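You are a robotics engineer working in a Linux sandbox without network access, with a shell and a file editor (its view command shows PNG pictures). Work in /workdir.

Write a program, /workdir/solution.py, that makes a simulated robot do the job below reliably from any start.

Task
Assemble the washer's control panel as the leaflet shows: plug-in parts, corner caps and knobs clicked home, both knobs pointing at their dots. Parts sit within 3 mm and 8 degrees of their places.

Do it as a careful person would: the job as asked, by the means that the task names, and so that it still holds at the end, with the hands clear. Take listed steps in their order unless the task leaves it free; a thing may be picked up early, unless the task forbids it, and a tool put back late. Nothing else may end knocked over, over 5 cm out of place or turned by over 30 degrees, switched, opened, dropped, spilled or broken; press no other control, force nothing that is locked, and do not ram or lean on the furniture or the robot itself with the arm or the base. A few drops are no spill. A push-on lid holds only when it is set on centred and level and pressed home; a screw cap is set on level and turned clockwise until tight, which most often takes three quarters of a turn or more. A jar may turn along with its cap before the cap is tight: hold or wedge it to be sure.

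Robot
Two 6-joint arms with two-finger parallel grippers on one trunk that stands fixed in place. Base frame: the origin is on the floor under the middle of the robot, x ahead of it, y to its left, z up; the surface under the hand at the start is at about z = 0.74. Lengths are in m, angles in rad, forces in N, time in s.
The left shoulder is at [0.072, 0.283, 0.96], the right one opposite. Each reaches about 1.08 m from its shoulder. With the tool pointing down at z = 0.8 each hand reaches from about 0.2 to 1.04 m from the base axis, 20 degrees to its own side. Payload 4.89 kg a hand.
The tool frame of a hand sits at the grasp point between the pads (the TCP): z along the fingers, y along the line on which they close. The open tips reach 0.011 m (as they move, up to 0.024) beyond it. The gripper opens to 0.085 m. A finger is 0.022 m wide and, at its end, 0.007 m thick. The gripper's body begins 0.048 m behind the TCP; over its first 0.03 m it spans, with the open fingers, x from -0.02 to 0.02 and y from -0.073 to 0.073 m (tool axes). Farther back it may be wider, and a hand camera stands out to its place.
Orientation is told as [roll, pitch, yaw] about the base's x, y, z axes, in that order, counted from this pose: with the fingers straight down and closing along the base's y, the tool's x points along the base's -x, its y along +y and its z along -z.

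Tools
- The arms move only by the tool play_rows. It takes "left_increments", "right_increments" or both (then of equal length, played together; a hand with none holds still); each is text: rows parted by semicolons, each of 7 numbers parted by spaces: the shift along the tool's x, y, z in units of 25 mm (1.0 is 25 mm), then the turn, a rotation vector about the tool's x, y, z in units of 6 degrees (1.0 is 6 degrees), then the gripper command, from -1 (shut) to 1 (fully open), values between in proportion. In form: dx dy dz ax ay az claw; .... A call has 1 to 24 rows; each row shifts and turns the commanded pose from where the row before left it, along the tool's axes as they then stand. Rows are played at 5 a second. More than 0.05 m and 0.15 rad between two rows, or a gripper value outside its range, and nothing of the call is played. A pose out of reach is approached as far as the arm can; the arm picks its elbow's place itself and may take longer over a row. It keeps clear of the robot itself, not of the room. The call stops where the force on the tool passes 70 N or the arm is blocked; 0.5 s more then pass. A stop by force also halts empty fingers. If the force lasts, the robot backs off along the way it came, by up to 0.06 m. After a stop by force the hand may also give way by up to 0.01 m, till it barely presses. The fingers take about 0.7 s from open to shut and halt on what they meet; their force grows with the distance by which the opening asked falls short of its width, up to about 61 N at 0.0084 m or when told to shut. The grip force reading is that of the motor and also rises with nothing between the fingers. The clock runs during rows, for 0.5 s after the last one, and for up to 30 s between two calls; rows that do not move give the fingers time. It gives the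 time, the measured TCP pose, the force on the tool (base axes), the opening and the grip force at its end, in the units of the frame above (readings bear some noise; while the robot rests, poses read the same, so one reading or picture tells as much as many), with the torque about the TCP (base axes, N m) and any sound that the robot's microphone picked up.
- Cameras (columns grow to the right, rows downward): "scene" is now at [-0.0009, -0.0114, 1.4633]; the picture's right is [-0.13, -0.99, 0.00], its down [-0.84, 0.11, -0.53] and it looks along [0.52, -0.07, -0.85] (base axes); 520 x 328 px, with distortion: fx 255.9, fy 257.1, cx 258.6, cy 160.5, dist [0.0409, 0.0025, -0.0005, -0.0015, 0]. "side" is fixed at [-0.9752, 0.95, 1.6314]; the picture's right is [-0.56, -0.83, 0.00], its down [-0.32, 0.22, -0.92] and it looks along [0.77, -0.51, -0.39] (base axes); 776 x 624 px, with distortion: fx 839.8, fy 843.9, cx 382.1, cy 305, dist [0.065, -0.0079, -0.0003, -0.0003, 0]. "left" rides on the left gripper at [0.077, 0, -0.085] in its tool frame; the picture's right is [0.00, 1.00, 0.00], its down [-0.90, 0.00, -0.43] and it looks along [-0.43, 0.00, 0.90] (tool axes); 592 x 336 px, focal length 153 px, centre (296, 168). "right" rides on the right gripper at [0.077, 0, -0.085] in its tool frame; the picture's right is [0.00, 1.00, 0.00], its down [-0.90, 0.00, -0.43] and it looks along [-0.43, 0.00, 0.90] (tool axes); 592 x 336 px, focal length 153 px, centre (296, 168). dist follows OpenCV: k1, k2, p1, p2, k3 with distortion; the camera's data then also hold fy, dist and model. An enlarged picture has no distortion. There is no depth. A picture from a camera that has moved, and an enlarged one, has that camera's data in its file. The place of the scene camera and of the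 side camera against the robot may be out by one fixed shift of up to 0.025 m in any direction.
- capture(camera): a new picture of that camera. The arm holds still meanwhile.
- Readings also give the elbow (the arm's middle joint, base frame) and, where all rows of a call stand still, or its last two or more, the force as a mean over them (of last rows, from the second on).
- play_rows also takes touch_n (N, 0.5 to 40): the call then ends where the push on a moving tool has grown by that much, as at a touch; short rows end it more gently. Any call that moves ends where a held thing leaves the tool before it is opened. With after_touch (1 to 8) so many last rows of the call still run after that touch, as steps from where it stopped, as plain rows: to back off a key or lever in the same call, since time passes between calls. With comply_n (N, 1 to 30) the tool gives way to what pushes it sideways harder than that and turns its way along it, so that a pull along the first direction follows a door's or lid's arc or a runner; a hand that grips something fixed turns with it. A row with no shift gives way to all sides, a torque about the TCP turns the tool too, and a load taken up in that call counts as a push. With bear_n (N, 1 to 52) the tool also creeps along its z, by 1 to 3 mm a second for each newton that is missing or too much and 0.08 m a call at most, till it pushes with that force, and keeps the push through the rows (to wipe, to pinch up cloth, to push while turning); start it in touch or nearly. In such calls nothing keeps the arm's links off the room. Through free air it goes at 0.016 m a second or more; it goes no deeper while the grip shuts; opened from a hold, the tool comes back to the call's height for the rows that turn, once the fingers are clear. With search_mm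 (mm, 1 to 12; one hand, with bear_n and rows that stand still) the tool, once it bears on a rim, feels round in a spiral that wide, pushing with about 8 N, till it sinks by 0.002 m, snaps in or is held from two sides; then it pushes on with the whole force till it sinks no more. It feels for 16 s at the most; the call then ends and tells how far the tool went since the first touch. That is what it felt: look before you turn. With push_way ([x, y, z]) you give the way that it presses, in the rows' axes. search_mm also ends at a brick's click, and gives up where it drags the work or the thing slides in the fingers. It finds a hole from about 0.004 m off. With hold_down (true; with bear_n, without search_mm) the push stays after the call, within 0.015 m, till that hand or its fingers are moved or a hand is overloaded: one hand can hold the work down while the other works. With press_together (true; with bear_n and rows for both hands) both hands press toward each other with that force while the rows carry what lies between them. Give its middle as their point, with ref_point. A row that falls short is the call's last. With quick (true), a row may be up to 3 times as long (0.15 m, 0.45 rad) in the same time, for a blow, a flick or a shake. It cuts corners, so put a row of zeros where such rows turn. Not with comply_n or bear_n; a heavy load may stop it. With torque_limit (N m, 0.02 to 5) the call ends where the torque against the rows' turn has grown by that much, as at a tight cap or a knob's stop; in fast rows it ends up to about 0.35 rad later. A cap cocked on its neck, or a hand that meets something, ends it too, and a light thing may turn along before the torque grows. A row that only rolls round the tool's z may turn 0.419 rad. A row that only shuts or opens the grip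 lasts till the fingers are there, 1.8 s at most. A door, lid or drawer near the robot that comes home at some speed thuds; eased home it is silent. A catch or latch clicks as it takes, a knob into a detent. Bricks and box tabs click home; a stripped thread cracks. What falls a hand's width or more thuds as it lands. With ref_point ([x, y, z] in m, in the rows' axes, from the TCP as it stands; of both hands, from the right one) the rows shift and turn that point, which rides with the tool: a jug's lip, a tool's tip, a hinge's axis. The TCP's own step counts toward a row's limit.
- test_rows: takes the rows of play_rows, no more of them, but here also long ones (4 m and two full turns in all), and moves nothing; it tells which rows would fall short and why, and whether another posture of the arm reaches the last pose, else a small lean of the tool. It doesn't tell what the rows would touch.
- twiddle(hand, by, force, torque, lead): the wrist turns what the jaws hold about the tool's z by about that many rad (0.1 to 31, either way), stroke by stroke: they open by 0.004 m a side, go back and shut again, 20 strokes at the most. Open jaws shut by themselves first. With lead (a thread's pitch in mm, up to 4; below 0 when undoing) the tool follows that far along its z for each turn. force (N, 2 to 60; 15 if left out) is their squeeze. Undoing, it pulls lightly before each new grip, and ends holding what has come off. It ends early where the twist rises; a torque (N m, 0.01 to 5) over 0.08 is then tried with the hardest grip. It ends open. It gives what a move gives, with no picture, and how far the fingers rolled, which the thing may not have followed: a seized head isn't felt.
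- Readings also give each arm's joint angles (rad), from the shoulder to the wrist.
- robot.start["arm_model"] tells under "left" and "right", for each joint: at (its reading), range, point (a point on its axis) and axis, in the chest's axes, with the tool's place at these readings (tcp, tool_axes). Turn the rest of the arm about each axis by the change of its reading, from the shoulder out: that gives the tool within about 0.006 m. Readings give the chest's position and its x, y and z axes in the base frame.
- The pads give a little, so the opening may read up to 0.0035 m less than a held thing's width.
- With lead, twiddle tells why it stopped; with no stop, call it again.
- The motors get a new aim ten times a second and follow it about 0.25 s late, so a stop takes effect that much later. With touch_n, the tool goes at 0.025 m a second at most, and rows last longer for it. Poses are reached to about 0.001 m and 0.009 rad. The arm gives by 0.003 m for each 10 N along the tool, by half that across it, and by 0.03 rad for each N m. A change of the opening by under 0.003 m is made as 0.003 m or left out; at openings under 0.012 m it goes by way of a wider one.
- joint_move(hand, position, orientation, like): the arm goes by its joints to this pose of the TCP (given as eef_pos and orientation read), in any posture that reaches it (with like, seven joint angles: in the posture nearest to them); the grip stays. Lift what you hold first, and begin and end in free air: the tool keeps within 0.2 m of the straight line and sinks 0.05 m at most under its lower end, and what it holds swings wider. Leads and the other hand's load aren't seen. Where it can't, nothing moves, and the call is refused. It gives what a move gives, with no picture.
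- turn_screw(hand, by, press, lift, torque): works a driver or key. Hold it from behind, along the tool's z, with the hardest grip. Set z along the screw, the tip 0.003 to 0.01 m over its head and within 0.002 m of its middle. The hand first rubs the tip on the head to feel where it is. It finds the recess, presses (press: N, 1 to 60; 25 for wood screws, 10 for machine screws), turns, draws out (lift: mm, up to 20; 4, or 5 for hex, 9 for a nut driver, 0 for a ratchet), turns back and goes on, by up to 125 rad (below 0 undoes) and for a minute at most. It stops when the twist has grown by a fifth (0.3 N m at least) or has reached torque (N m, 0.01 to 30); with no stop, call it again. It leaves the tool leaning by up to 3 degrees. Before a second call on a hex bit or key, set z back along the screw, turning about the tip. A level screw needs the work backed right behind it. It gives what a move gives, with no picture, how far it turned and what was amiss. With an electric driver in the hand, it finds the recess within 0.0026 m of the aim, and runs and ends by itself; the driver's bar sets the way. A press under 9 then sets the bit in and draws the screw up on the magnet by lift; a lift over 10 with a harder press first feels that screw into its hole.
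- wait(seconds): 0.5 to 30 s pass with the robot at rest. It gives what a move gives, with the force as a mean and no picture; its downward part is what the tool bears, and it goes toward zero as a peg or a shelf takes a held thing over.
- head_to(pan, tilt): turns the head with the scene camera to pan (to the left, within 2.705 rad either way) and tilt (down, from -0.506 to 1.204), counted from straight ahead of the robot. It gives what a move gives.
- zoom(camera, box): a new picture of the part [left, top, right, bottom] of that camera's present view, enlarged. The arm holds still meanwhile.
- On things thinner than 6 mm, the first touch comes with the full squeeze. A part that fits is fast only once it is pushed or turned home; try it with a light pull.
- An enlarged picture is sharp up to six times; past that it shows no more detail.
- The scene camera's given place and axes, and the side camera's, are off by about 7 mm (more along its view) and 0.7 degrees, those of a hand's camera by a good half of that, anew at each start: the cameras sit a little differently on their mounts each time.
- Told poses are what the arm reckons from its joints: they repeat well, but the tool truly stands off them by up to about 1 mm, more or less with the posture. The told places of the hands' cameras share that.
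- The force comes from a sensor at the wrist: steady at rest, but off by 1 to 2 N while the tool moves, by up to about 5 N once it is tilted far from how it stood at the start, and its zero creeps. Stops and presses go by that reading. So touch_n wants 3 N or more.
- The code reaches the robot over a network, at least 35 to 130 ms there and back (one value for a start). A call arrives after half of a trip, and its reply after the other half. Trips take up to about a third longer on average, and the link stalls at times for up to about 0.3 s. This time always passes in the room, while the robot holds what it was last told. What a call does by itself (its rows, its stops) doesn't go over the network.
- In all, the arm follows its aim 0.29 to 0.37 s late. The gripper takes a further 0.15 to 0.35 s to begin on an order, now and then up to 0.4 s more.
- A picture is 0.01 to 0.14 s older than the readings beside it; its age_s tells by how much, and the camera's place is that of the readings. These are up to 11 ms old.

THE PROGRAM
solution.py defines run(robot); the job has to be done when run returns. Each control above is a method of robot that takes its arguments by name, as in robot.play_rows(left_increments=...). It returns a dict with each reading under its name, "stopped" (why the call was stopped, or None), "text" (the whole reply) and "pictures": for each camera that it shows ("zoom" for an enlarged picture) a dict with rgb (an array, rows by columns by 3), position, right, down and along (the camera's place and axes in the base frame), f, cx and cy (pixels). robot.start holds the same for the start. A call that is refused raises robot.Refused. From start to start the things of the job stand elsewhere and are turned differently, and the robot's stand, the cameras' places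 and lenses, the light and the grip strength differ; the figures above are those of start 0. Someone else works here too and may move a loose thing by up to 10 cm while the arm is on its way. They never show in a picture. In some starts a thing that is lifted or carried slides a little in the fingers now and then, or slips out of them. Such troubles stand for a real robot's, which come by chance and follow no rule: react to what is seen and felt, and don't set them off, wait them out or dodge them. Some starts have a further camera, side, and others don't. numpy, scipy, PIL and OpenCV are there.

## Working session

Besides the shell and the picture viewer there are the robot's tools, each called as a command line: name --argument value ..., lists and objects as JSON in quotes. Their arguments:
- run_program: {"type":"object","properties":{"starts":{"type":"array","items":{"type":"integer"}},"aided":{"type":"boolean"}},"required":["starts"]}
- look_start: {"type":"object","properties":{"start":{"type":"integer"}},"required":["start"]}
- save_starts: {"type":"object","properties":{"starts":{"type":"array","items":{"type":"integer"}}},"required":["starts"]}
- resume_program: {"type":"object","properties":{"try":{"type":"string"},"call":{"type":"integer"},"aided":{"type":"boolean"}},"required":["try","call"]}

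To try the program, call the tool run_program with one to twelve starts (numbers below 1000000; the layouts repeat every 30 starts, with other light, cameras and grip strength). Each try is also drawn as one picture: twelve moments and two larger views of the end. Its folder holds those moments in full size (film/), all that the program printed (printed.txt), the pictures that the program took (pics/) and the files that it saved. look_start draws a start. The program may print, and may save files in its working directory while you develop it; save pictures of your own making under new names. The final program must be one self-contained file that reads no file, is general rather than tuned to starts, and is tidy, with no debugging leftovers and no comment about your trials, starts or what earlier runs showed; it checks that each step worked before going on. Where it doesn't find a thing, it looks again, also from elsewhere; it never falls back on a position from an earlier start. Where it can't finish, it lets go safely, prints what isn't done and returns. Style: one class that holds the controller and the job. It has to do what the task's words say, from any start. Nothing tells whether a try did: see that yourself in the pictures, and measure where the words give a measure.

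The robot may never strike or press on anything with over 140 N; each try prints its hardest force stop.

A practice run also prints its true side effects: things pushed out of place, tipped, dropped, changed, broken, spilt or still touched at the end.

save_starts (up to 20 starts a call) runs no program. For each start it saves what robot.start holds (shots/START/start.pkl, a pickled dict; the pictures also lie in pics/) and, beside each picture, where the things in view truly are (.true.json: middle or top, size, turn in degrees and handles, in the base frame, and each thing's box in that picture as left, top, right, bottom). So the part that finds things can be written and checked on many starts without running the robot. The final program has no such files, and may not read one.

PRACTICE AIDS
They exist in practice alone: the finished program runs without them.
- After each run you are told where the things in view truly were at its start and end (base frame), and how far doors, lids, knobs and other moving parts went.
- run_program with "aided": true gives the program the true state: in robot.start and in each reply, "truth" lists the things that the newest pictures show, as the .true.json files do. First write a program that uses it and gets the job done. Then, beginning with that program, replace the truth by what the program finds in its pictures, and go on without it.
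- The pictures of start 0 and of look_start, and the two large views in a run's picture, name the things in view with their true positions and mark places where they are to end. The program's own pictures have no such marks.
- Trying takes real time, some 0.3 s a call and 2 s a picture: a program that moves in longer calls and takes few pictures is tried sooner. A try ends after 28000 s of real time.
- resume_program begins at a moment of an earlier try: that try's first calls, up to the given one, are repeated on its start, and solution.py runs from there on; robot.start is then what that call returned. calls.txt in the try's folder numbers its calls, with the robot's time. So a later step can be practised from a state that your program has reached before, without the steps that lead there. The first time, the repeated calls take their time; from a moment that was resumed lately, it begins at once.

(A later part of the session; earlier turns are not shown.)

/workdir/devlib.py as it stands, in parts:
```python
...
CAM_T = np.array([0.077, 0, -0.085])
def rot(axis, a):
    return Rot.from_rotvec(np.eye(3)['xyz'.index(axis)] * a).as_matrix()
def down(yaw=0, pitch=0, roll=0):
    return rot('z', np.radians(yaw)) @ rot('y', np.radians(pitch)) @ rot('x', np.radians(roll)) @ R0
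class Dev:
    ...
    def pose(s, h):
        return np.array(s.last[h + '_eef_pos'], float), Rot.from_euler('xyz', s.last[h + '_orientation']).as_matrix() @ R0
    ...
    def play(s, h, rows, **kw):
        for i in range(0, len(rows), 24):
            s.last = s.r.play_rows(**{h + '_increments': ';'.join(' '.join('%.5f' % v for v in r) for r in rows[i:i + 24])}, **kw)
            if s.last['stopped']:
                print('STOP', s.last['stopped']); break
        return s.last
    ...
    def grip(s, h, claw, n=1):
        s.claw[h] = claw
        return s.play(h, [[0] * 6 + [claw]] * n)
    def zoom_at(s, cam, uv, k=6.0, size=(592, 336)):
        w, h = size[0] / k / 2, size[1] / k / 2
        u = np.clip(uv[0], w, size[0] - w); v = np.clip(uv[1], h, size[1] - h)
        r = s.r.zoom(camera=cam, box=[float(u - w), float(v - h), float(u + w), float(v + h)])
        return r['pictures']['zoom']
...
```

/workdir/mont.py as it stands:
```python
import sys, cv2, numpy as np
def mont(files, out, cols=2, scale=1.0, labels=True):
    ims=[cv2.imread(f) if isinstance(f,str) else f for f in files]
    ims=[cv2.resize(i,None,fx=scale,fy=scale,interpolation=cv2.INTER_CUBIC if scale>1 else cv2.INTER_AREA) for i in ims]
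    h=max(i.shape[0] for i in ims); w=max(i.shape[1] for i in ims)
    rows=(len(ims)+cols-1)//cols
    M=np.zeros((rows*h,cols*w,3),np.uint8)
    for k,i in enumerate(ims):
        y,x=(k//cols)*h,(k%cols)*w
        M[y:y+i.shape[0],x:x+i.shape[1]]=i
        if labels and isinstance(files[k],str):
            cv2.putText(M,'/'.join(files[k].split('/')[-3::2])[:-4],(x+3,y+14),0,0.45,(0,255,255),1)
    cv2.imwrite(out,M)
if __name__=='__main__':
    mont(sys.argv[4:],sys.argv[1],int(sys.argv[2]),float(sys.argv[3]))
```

View /workdir/v/a.png

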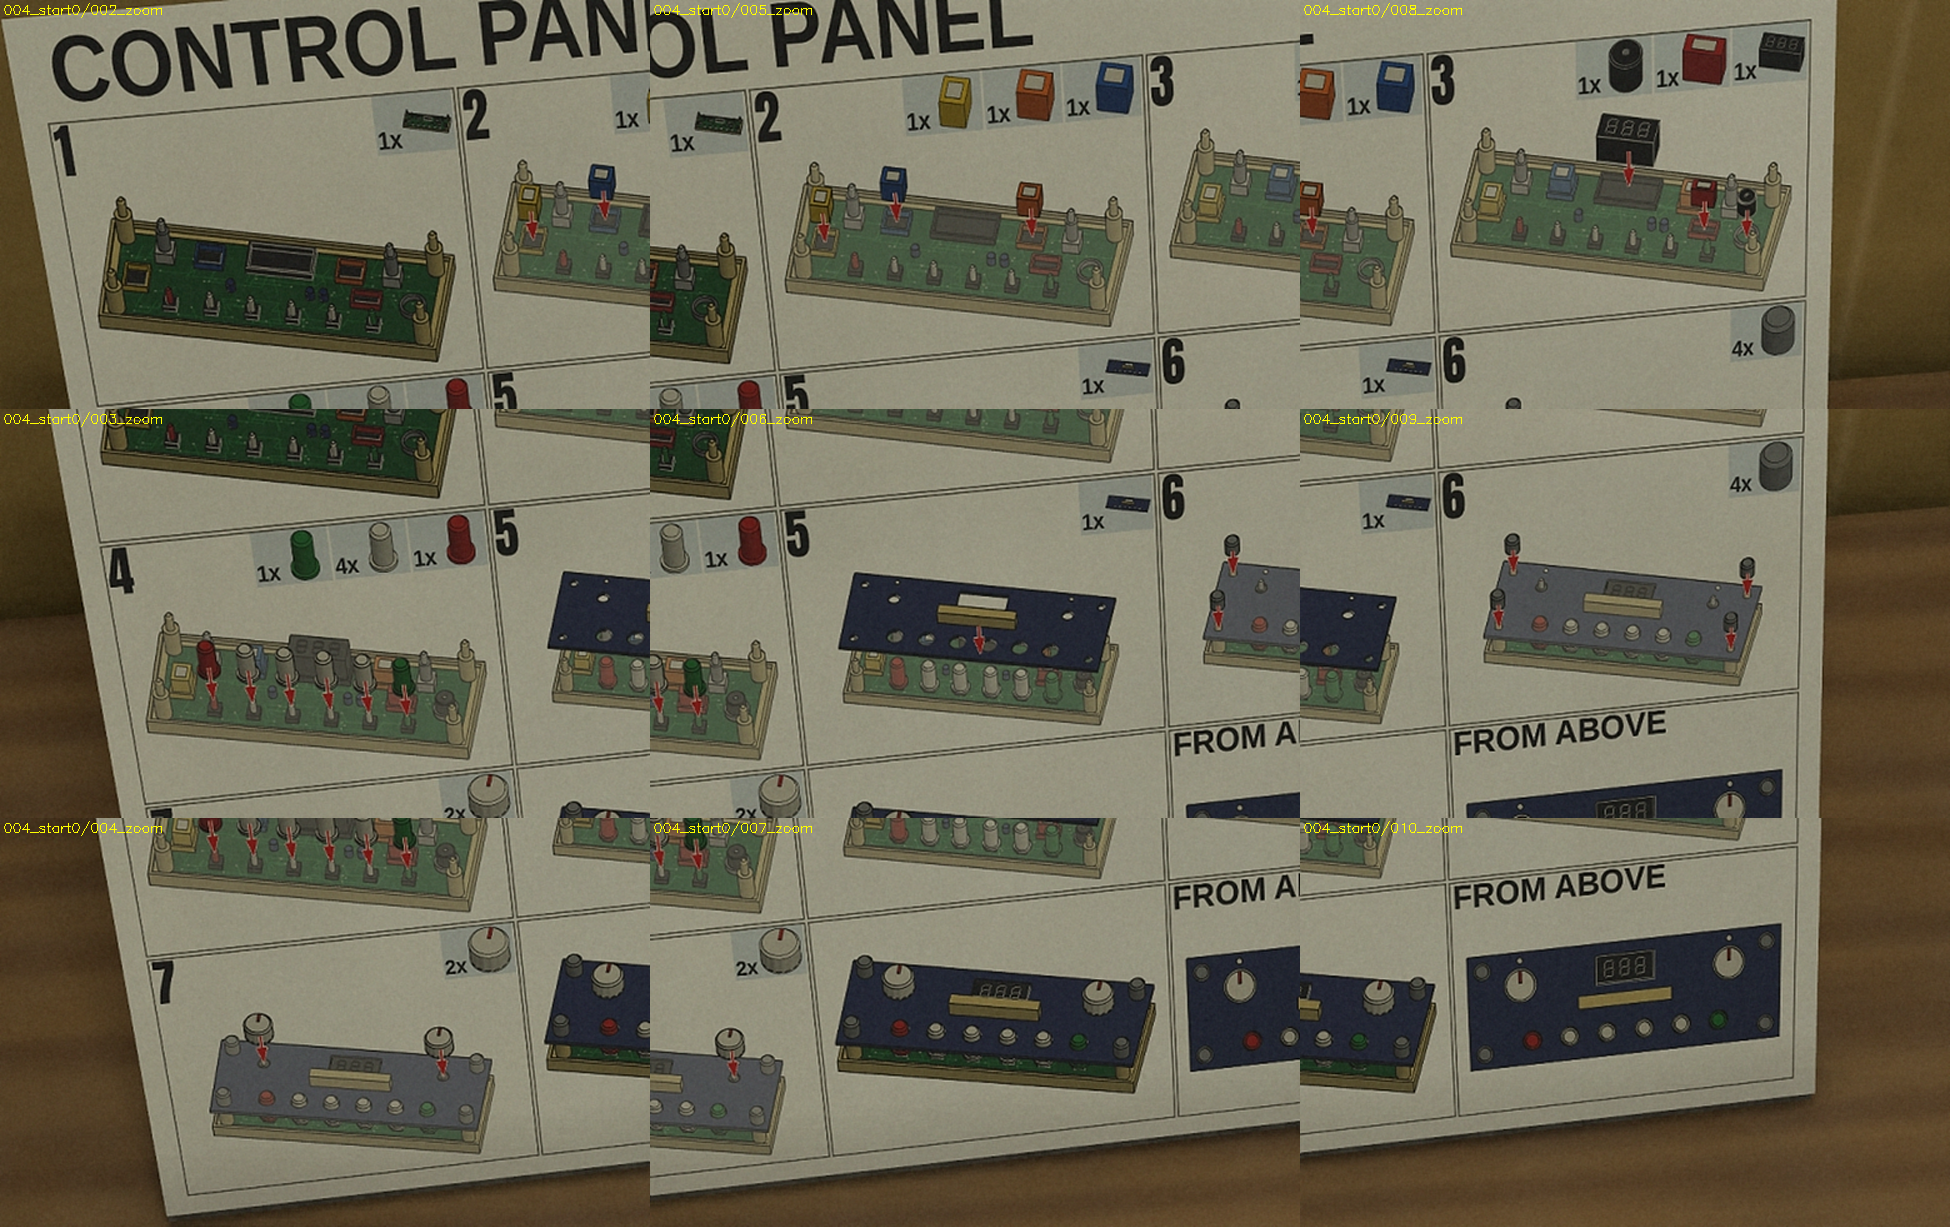

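View /workdir/v/b.png

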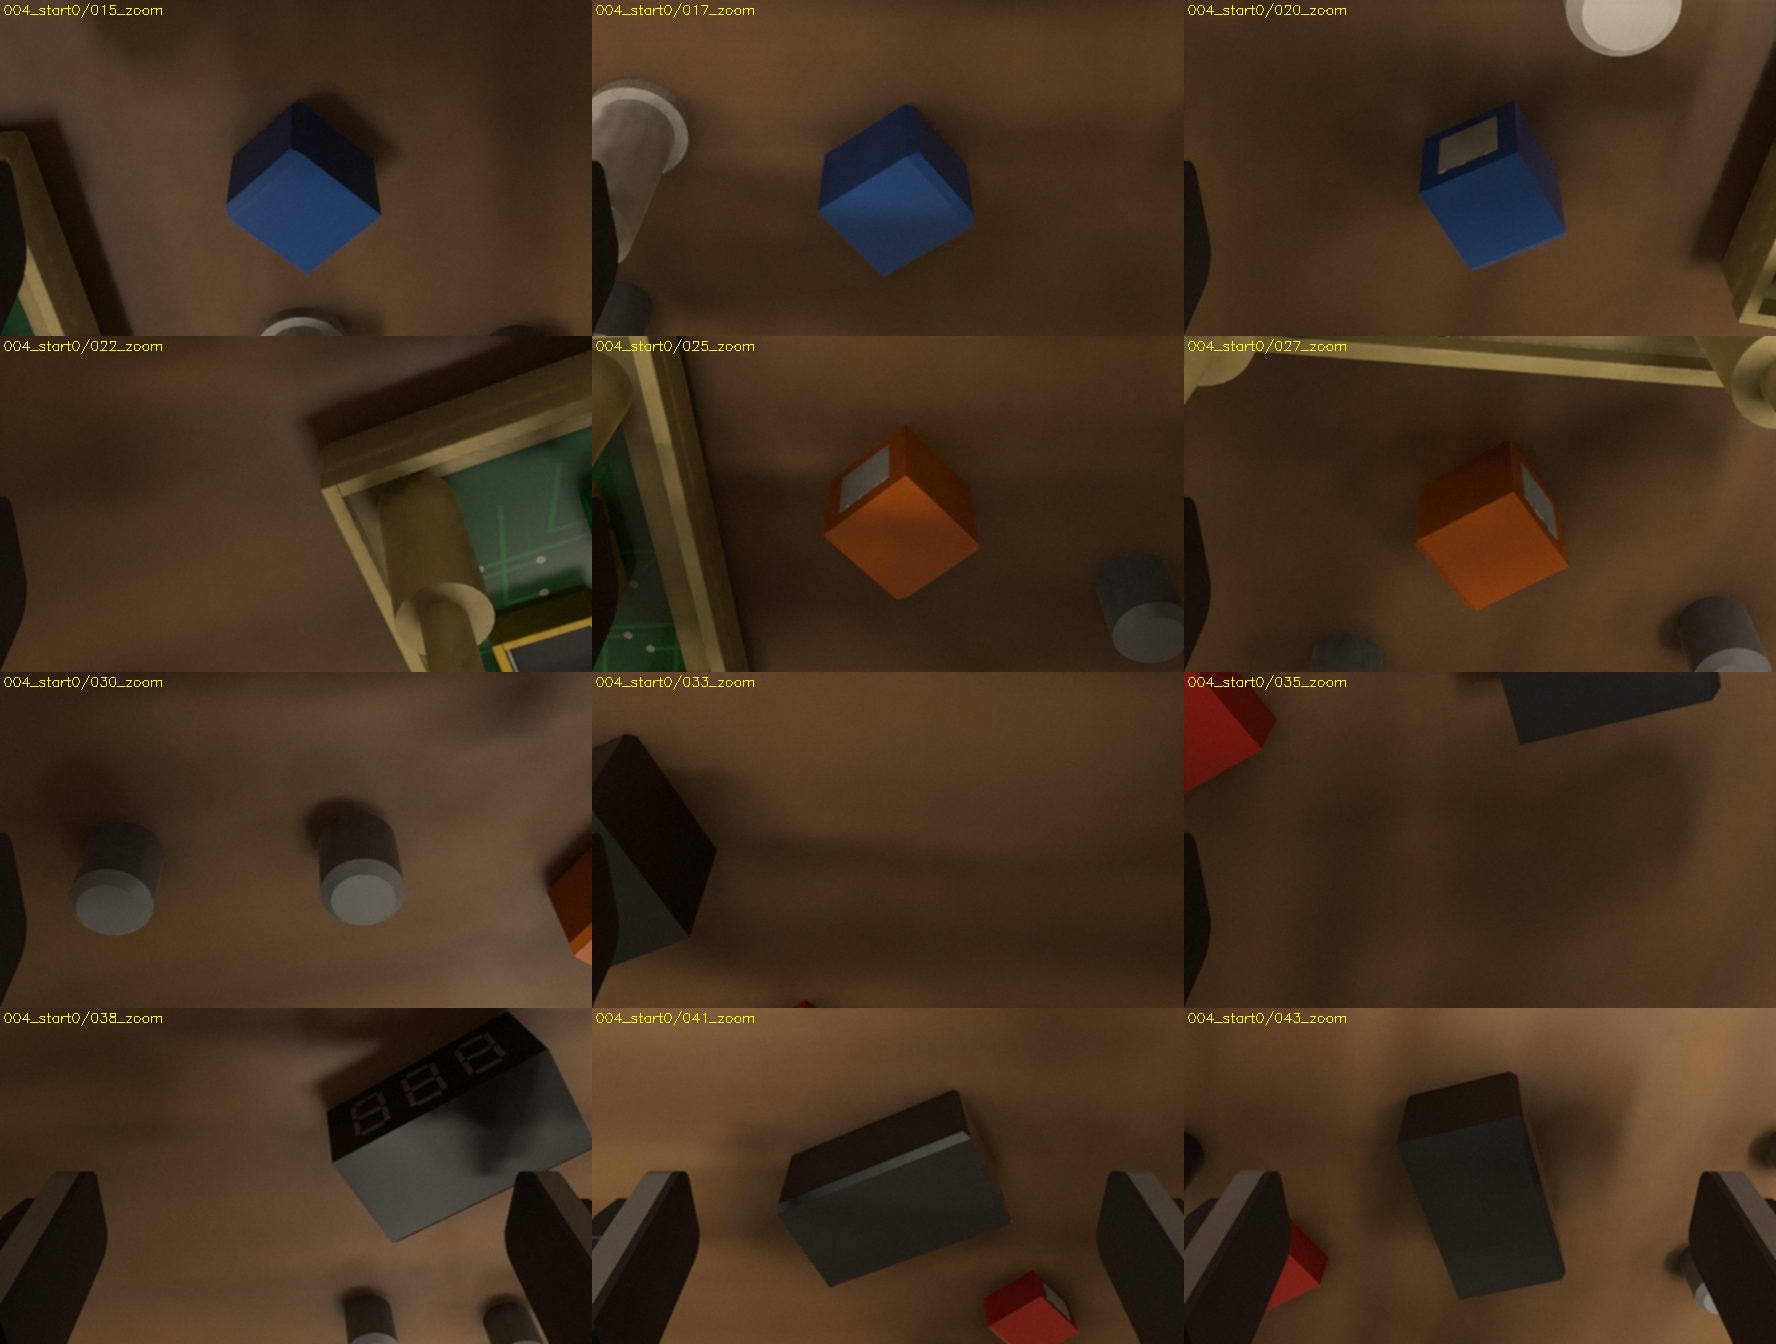

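```bash
cd /workdir; cat >> devlib.py <<'EOF'

class Kin:
    def __init__(s, start, h):
        m = start['arm_model'][h]
        k = [0, 1, 3, 4, 5, 6]
        s.at = np.array(m['at'])[k]; s.rng = np.array(m['range'])[k]
        C = np.array(start['chest axes']).T; c = np.array(start['chest position'])
        s.pt = np.array(m['point'])[k] @ C.T + c; s.ax = np.array(m['axis'])[k] @ C.T
        s.ax /= np.linalg.norm(s.ax, axis=1)[:, None]
        s.p0 = C @ np.array(m['tcp']) + c; s.R0 = Rot.from_matrix(C @ np.array(m['tool_axes']).T).as_matrix()
    def fk(s, q):
        Rs = Rot.from_rotvec(s.ax * (q - s.at)[:, None]).as_matrix()
        R = np.eye(3); t = np.zeros(3); P = []; A = []
        for i in range(6):
            P.append(R @ s.pt[i] + t); A.append(R @ s.ax[i])
            t = t + R @ (s.pt[i] - Rs[i] @ s.pt[i]); R = R @ Rs[i]
        return R @ s.p0 + t, R @ s.R0, np.array(P), np.array(A)
    def ik(s, p, R, q):
        q = np.array(q, float)
        for it in range(60):
            pp, RR, P, A = s.fk(q)
            e = np.r_[p - pp, 0.3 * Rot.from_matrix(R @ RR.T).as_rotvec()]
            if np.linalg.norm(e) < 1e-4: break
            J = np.vstack([np.cross(A, pp - P).T, 0.3 * A.T])
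            dq = np.linalg.solve(J.T @ J + 1e-4 * np.eye(6), J.T @ e)
            q += dq / max(1, np.abs(dq).max() / 0.3)
        else:
            return None
        q[5] = (q[5] + np.pi) % (2 * np.pi) - np.pi
        return q
def fly(s, h, p, R, claw=None):
    if not hasattr(s, 'kin'): s.kin = {k: Kin(s.r.start, k) for k in ('left', 'right')}
    K = s.kin[h]; q0 = np.array(s.last[h + '_joint angles'])[[0, 1, 3, 4, 5, 6]]
    p = np.array(p, float); p0, Ra = s.pose(h)
    qn = q0.copy(); qn[3] = qn[1] + qn[2]; qn[4] = 1.57
    d = K.fk(qn)[1]; yaw = np.arctan2(-R[0, 1], R[1, 1]) - np.arctan2(-d[0, 1], d[1, 1])
    qn[5] += yaw if h == 'left' else -yaw
    q1 = K.ik(p, R, qn)
    if q1 is None or (q1 < K.rng[:, 0]).any() or (q1 > K.rng[:, 1]).any():
        print('unreachable', p, q1); return False
    if claw is not None: s.claw[h] = claw
    n = max(1, int(np.ceil(max(np.linalg.norm(p - p0) / 0.04, np.abs(q1 - q0).sum() / 0.13))))
    rows = []; pa = p0
    for i in range(1, n + 1):
        pb = p0 + (p - p0) * i / n; Rb = K.fk(q0 + (q1 - q0) * i / n)[1] if i < n else R
        rows += s.rows(pa, Ra, pb, Rb, s.claw[h], 0.048, 0.145); pa, Ra = pb, Rb
    s.play(h, rows + [[0] * 6 + [s.claw[h]]] * 2)
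    return True
Dev.fly = fly
def shot(s, h, X, R, dist, k, off=0.0, tag=''):
    a = np.radians(25.4 + off)
    ray = np.array([-np.sin(a), 0, np.cos(a)])
    if not s.fly(h, np.array(X) - R @ (CAM_T + ray * dist), R): return
    return s.snap(h, (296, 168 + 152.8 * np.tan(np.radians(off))), k, tag)
def snap(s, h, uv, k, tag='', cam=None, size=(592, 336)):
    import pickle
    p = s.zoom_at(cam or h, uv, k, size) if k > 1 else s.r.capture(camera=cam or h)['pictures'][cam or h]
    p = dict(p); p['tag'] = tag; p['hand'] = h; p['read'] = {k: v for k, v in s.last.items() if k not in ('pictures', 'text')}
    pickle.dump(p, open('s%03d.pkl' % s.n, 'wb')); s.n += 1
    return p
Dev.shot = shot; Dev.snap = snap
def proj(p, X):
    d = np.array(X) - p['position']
    return np.array([p['cx'] + p['f'] * (d @ p['right']) / (d @ p['along']), p['cy'] + p['f'] * (d @ p['down']) / (d @ p['along'])])
EOF
cat > ex2.py <<'EOF'
def run(robot):
    import time; t0 = time.time()
    d = Dev(robot)
    d.fly('left', [0.4, 0.45, 1.05], down(0))
    h = 'right'
    # gripper from the head
    sc = robot.start['pictures']['scene']
    P = np.array([0.45, -0.06, 1.05]); v = P - sc['position']; tilt = np.degrees(np.arctan2(-v[2], v[0]))
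    for roll, claws in ((0, (1, 0.27, -0.3, -0.55)), (90, (-0.55,)), (170, (-0.55,))):
        R = down(0, tilt) @ rot('z', np.radians(roll))
        for c in claws:
            d.fly(h, P, R, c); d.grip(h, c, 4)
            print(c, d.last['right_grip_width'], d.last['right_grasp_force'])
            d.snap(h, proj(sc, P - R[:, 2] * 0.04), 2.6, 'grip', 'scene', (520, 328))
    d.snap(h, proj(sc, P - R[:, 2] * 0.04), 1, 'grip', 'scene', (520, 328))
    d.fly(h, [0.5, -0.1, 0.95], down(0), 1.0)
    B = np.array([0.504, -0.045, 0.755])
    for dy in (-0.11, -0.04, 0.04, 0.11):
        d.shot(h, B + [0, dy, 0], down(0), 0.19, 3.4, -25.4, 'btop')
    for yaw in (-130, -70, 0, 70, 150):
        for dy in (-0.08, 0.08):
            d.shot(h, B + [0, dy, 0], down(yaw), 0.21, 3.6, 10, 'bobl')
    for dy in (-0.11, -0.04, 0.04, 0.11):
        d.shot(h, B + [0, dy, 0.01], down(0, -25), 0.2, 5, 5, 'bside')
    F = np.array([0.341, -0.045, 0.743])
    for dy in (-0.08, 0.08):
        d.shot(h, F + [0, dy, 0], down(0), 0.2, 3.2, -25.4, 'ftop')
    for yaw in (-100, 0, 100):
        d.shot(h, F, down(yaw), 0.24, 2.6, 10, 'fobl')
    d.shot(h, [0.545, -0.27, 0.75], down(0), 0.2, 6, 10, 'knob')
    d.shot(h, [0.56, -0.27, 0.75], down(0, -25), 0.2, 6, 5, 'knob')
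    d.shot(h, [0.56, -0.27, 0.75], down(90), 0.2, 6, 10, 'knob')
    print(d.last['clock'], time.time() - t0)
EOF
cat devlib.py ex2.py > solution.py
```

```text
(no output)
```

run_program --starts '[0]'

```text
start 0: the program ran to its end; ended at 145 s after 78 calls; force stops 0; side effects: none; picture: runs/005_start0/film.png
truly, at the start (base frame, m): control board middle [0.504, -0.045, 0.768], turned -91.0 degrees; power button middle [0.594, -0.268, 0.756], turned -103.0 degrees; programme button middle [0.602, 0.034, 0.756], turned -78.0 degrees; programme button middle [0.578, -0.373, 0.756], turned -45.0 degrees; programme button middle [0.62, -0.2, 0.756], turned -17.0 degrees; programme button middle [0.527, -0.422, 0.756], turned 124.0 degrees; start button middle [0.427, -0.331, 0.756], turned -76.0 degrees; panel fascia middle [0.341, -0.045, 0.75], turned -95.0 degrees; motor relay middle [0.61, 0.086, 0.748], turned 37.0 degrees; pump relay middle [0.471, 0.145, 0.748], turned -48.0 degrees; valve relay middle [0.294, 0.195, 0.748], turned -111.0 degrees; fuse carrier middle [0.582, 0.283, 0.745], turned -140.0 degrees; display module middle [0.582, 0.216, 0.752], turned 115.0 degrees; round buzzer middle [0.673, 0.228, 0.749], turned -39.0 degrees; corner cap middle [0.651, 0.023, 0.748], turned 37.0 degrees; corner cap middle [0.495, 0.195, 0.748], turned 87.0 degrees
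truly, at the end (base frame, m): control board middle [0.504, -0.045, 0.768], turned -91.0 degrees; power button middle [0.594, -0.268, 0.756], turned -103.0 degrees; programme button middle [0.602, 0.034, 0.756], turned -78.0 degrees; programme button middle [0.578, -0.373, 0.756], turned -45.0 degrees; programme button middle [0.62, -0.2, 0.756], turned -17.0 degrees; programme button middle [0.527, -0.422, 0.756], turned 124.0 degrees; start button middle [0.427, -0.331, 0.756], turned -76.0 degrees; panel fascia middle [0.341, -0.045, 0.75], turned -95.0 degrees; motor relay middle [0.61, 0.086, 0.748], turned 37.0 degrees; pump relay middle [0.471, 0.145, 0.748], turned -48.0 degrees; valve relay middle [0.294, 0.195, 0.748], turned -111.0 degrees; fuse carrier middle [0.582, 0.283, 0.745], turned -140.0 degrees; display module middle [0.582, 0.216, 0.752], turned 115.0 degrees; round buzzer middle [0.673, 0.228, 0.749], turned -39.0 degrees; corner cap middle [0.651, 0.023, 0.748], turned 37.0 degrees; corner cap middle [0.495, 0.195, 0.748], turned 87.0 degrees
1 0.0852 0.0
0.27 0.0543 0.1
-0.3 0.0304 0.1
-0.55 0.0192 0.0
-0.55 0.0192 0.2
-0.55 0.0192 0.1
144.7 73.37928342819214
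```

```bash
cd /workdir; ls runs/; ls runs/005_start0
```

```text
003_start0
004_start0
005_start0
calls.txt
film
film.png
pics
printed.txt
s000.pkl
s001.pkl
s002.pkl
s003.pkl
s004.pkl
s005.pkl
s006.pkl
s007.pkl
s008.pkl
s009.pkl
s010.pkl
s011.pkl
s012.pkl
s013.pkl
s014.pkl
s015.pkl
s016.pkl
s017.pkl
s018.pkl
s019.pkl
s020.pkl
s021.pkl
s022.pkl
s023.pkl
s024.pkl
s025.pkl
s026.pkl
s027.pkl
s028.pkl
s029.pkl
s030.pkl
s031.pkl
s032.pkl
solution.py
```

```bash
cd /workdir; cat > pk.py <<'EOF'
import pickle, glob, cv2, numpy as np, sys
from mont import mont
def load(run):
    return [pickle.load(open(f,'rb')) for f in sorted(glob.glob(f'runs/{run}*/s[0-9]*.pkl'))]
def show(ps, out='v/a.png', cols=3, scale=1.0, idx=None, gain=1.0):
    ims=[]
    for i,p in enumerate(ps):
        im=np.clip(p['rgb'][...,::-1]*gain,0,255).astype(np.uint8).copy(); cv2.putText(im,f"{idx[i] if idx else i} {p.get('tag','')}",(3,14),0,0.5,(0,255,255),1); ims.append(im)
    mont(ims,out,cols,scale)
if __name__=='__main__':
    ps=load(sys.argv[1]); idx=eval(sys.argv[2]); idx=[i for i in idx if i<len(ps)]
    show([ps[i] for i in idx], sys.argv[3], int(sys.argv[4]), float(sys.argv[5]), idx, float(sys.argv[6]) if len(sys.argv)>6 else 1.0)
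EOF
python3 pk.py 005 "range(0,6)" v/a.png 3 1.2 1.8; python3 pk.py 005 "[7,8,9,10,21,22,23,24,25,26,30,31]" v/b.png 3 1.0
```

```text
(no output)
```

View /workdir/v/a.png

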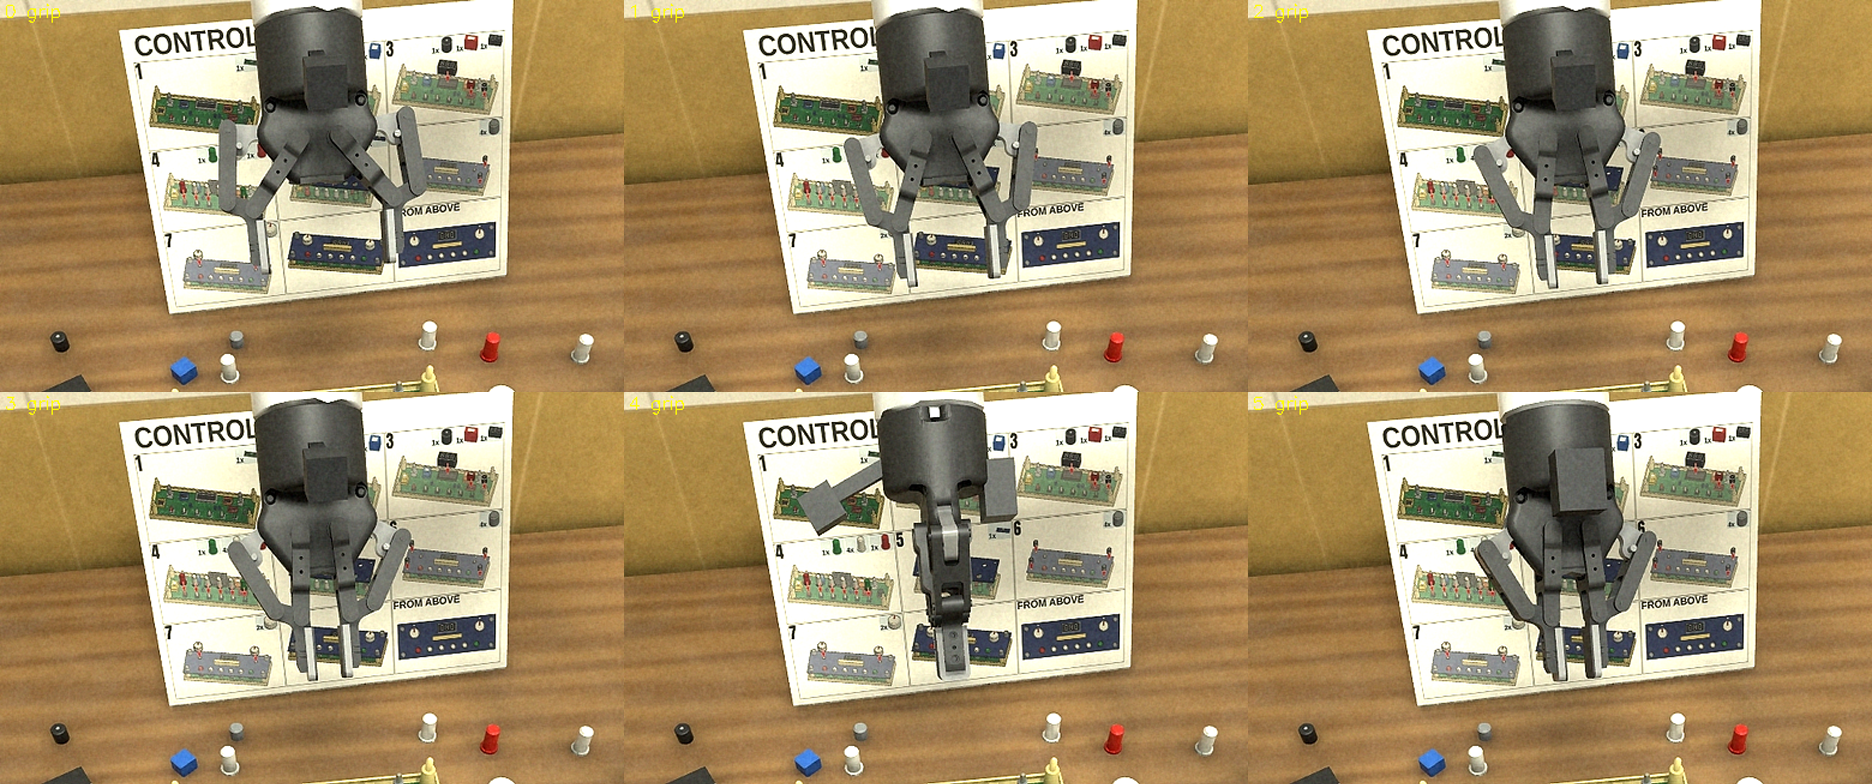

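View /workdir/v/b.png

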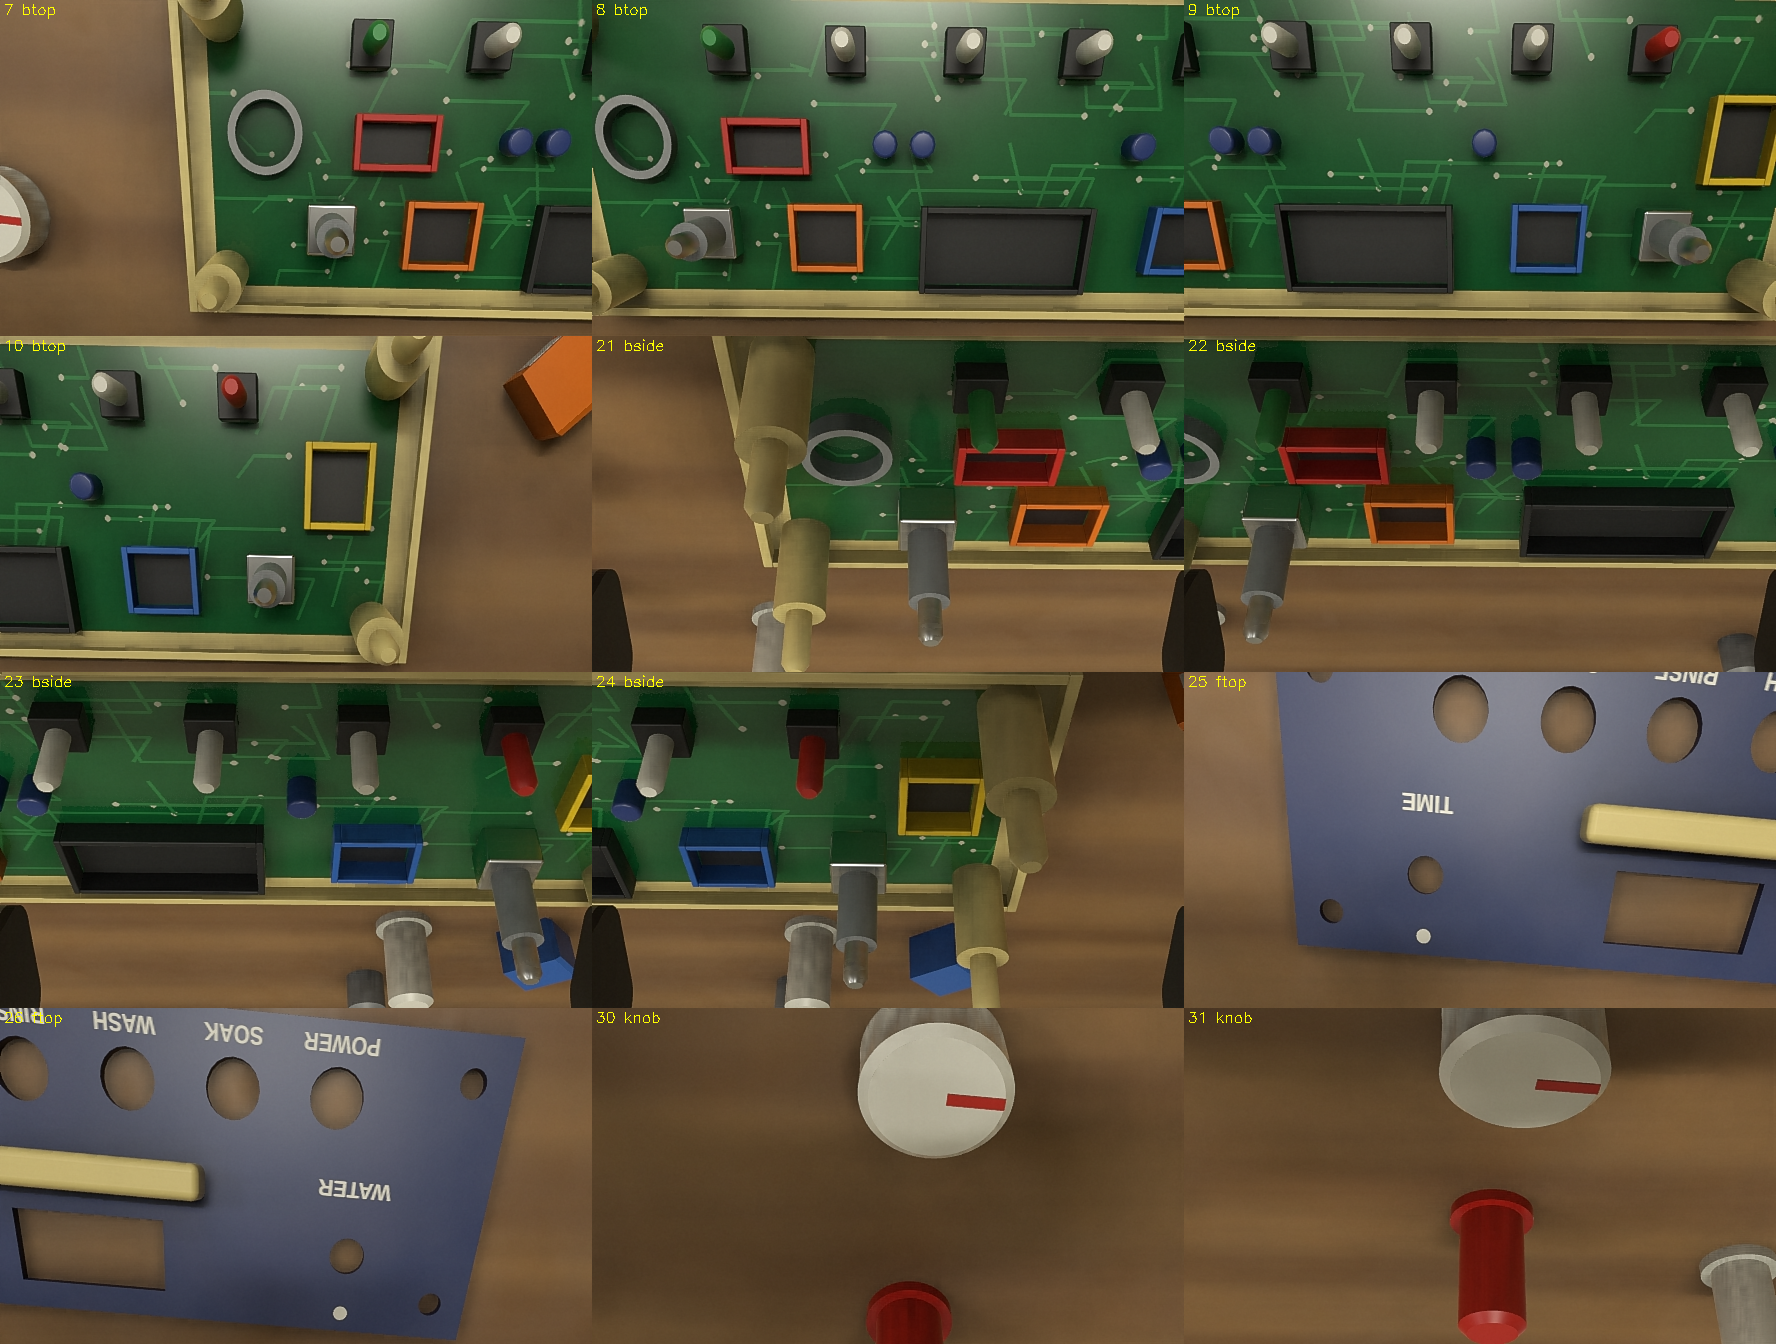

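```bash
cd /workdir; cat > ba0.py <<'EOF'
# feature-based hand-eye for measuring the geometry
from pk import *
from devlib import *
from scipy.optimize import least_squares
ps=load('005'); V=list(range(7,25))
def cam(p,x):
    C=np.array([p['right'],p['down'],p['along']]).T
    return p['position']+C@x[:3], C@Rot.from_rotvec(x[3:6]).as_matrix()
def pr(p,x,X):
    t,C=cam(p,x); d=(X-t)@C
    return d[...,:2]/d[...,2:]*p['f']+[p['cx'],p['cy']]
def bp(p,x,uv,z):
    t,C=cam(p,x); r=np.c_[(uv-[p['cx'],p['cy']])/p['f'],np.ones(len(uv))]@C.T
    return t+r*((z-t[2])/r[:,2])[:,None]
dots={}
for i in V:
    im=ps[i]['rgb'].astype(np.float32)
    g=im[...,0]; th=cv2.morphologyEx(g,cv2.MORPH_TOPHAT,np.ones((15,15),np.uint8))
    n,lab,st,ce=cv2.connectedComponentsWithStats((th>35).astype(np.uint8))
    out=[]
    for k in range(1,n):
        x,y,w,h,a=st[k]
        if 10<a<70 and a>0.6*w*h and max(w,h)<12 and x>5 and y>5:
            ring=im[y-4:y+h+4,x-4:x+w+4].reshape(-1,3); m=np.median(ring,0)
            if m[1]>1.15*m[0] and m[1]>1.1*m[2]: out.append(ce[k]+0.5)
    dots[i]=np.array(out)
print({i:len(d) for i,d in dots.items()})
x=np.zeros(7); x[6]=0.748
from scipy.spatial import cKDTree
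# coarse shift per view against the merged top views
def clusters(x,shift=None):
    W={i:bp(ps[i],x,dots[i],x[6])[:,:2] for i in V}
    ref=W[8]; sh={}
    for i in [8,7,9,10]+V[4:]:
        D=(ref[None]-W[i][:,None]).reshape(-1,2); D=D[np.linalg.norm(D,axis=1)<0.016]
        c=np.array([(np.linalg.norm(D-d,axis=1)<0.001).sum() for d in D]); s=D[np.linalg.norm(D-D[c.argmax()],axis=1)<0.001].mean(0); sh[i]=s
        if i in(7,9,10):
            new=W[i]+s; ref=np.r_[ref,new[cKDTree(ref).query(new)[0]>0.002]]
    obs=[]
    for i in V:
        dd,k=cKDTree(ref).query(W[i]+sh[i])
        obs+=[(i,j,k[j]) for j in range(len(k)) if dd[j]<0.0012]
    return obs,len(ref)
for it in range(3):
    obs,n=clusters(x); o=np.array(obs)
    def res(x):
        W=np.zeros((len(o),2))
        for i in V:
            m=o[:,0]==i
            if m.any(): W[m]=bp(ps[i],x,dots[i][o[m,1]],x[6])[:,:2]
        M=np.array([W[o[:,2]==k].mean(0) if (o[:,2]==k).any() else [0,0] for k in range(n)])
        return (W-M[o[:,2]]).ravel()*1000
    r=least_squares(res,x,loss='soft_l1',f_scale=0.3,x_scale=1e-3); x=r.x
    print(len(obs),np.round(x*1000,2),r.fun.std())
R=r.fun.reshape(-1,2)
for i in V: print(i,(o[:,0]==i).sum(),np.round(R[o[:,0]==i].mean(0),2),np.round(R[o[:,0]==i].std(0),2))
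np.save('he0.npy',x)
def tri(*ob):
    A=np.zeros((3,3));b=np.zeros(3)
    for i,uv in ob:
        t,C=cam(ps[i],x); r=C@np.r_[(np.array(uv)-[ps[i]['cx'],ps[i]['cy']])/ps[i]['f'],1]; r/=np.linalg.norm(r)
        M=np.eye(3)-np.outer(r,r);A+=M;b+=M@t
    return np.round((np.linalg.solve(A,b)-[0.504,-0.045,0.74])@rot('z',np.radians(-91))*1000,1)
print('red',tri((7,(357,114)),(21,(366,109))),tri((7,(437,173)),(21,(464,150))))
print('org',tri((7,(407,202)),(21,(425,167))),tri((7,(474,271)),(21,(503,209))))
print('green stem',tri((7,(379,32)),(21,(392,108))),'base',tri((7,(353,19)),(21,(361,41))),tri((7,(391,68)),(21,(413,78))))
print('shaft',tri((7,(338,244)),(21,(339,304))),'body',tri((7,(308,206)),(21,(307,185))))
print('post',tri((7,(213,298)),(21,(204,336))),tri((10,(388,317)),(10,(388,317)),(24,(392,345))))
print('ring',tri((7,(265,132)),(21,(255,121))))
print('disp',tri((8,(330,207)),(22,(340,168))),tri((8,(489,294)),(22,(530,221))))
print('blue',tri((9,(328,205)),(23,(334,167))),tri((9,(398,273)),(23,(415,211))))
print('yel',tri((10,(307,107)),(24,(306,109))),tri((10,(370,196)),(24,(387,163))))
print('cap',tri((8,(293,144)),(22,(296,135))),tri((8,(331,144)),(22,(343,135))),tri((9,(300,143)),(23,(301,138))))
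print('red stem',tri((10,(231,50)),(24,(218,120))))
EOF
python3 ba0.py
```

```text
{7: 22, 8: 31, 9: 31, 10: 18, 11: 16, 12: 16, 13: 11, 14: 20, 15: 19, 16: 18, 17: 23, 18: 17, 19: 20, 20: 23, 21: 13, 22: 21, 23: 17, 24: 12}
334 [-1.4000e+00 -5.8000e-01 -1.7000e-01 -7.7500e+00 -1.7800e+00  2.0000e-02
  7.5231e+02] 0.14057950315597734
337 [-1.3200e+00 -6.7000e-01 -1.8000e-01 -8.1400e+00 -2.1800e+00 -2.0000e-02
  7.5231e+02] 0.1439299006881615
337 [-1.3200e+00 -6.7000e-01 -1.8000e-01 -8.1400e+00 -2.1800e+00 -2.0000e-02
  7.5231e+02] 0.1439299006881615
7 22 [ 0.15 -0.04] [0.07 0.04]
8 31 [-0.05 -0.11] [0.05 0.07]
9 31 [-0.01  0.06] [0.04 0.07]
10 18 [0.01 0.06] [0.04 0.06]
11 16 [0.09 0.01] [0.06 0.05]
12 15 [-0.03 -0.06] [0.07 0.06]
13 11 [-0.2 -0. ] [0.03 0.07]
14 19 [0.03 0.13] [0.06 0.14]
15 18 [0.13 0.07] [0.08 0.04]
16 18 [0.01 0.06] [0.06 0.04]
17 22 [ 0.08 -0.06] [0.07 0.05]
18 17 [-0.05 -0.17] [0.05 0.04]
19 18 [-0.38  0.26] [0.09 0.12]
20 20 [ 0.09 -0.14] [0.05 0.06]
21 11 [ 0.17 -0.04] [0.08 0.05]
22 21 [-0.18 -0.01] [0.1  0.13]
23 17 [0.29 0.01] [0.09 0.06]
24 12 [-0.16 -0.01] [0.11 0.06]
red [ 92.9 -12.3  17.7] [65.6  3.7 18.6]
org [74.5 12.7 18.1] [48.1 34.5 18.1]
green stem [ 89.7 -30.6  32.1] base [ 96.  -36.4  17.2] [ 83.1 -24.5  17.9]
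shaft [99.3 21.7 54.6] body [107.3  14.3  23.3]
post [134.5  36.9  57. ] [-136.2   36.    57.4]
ring [121.3  -6.8  17.6]
disp [28.9 12.6 18.3] [-30.7  41.   18.1]
blue [-50.2  12.1  17.6] [-75.7  33.8  18.7]
yel [-111.5  -19.3   19.4] [-133.8    5.7   18.1]
cap [41.5 -5.9 20.6] [29.4 -6.  20.6] [-40.5  -6.   20.8]
red stem [-90.7 -31.3  32.5]
```

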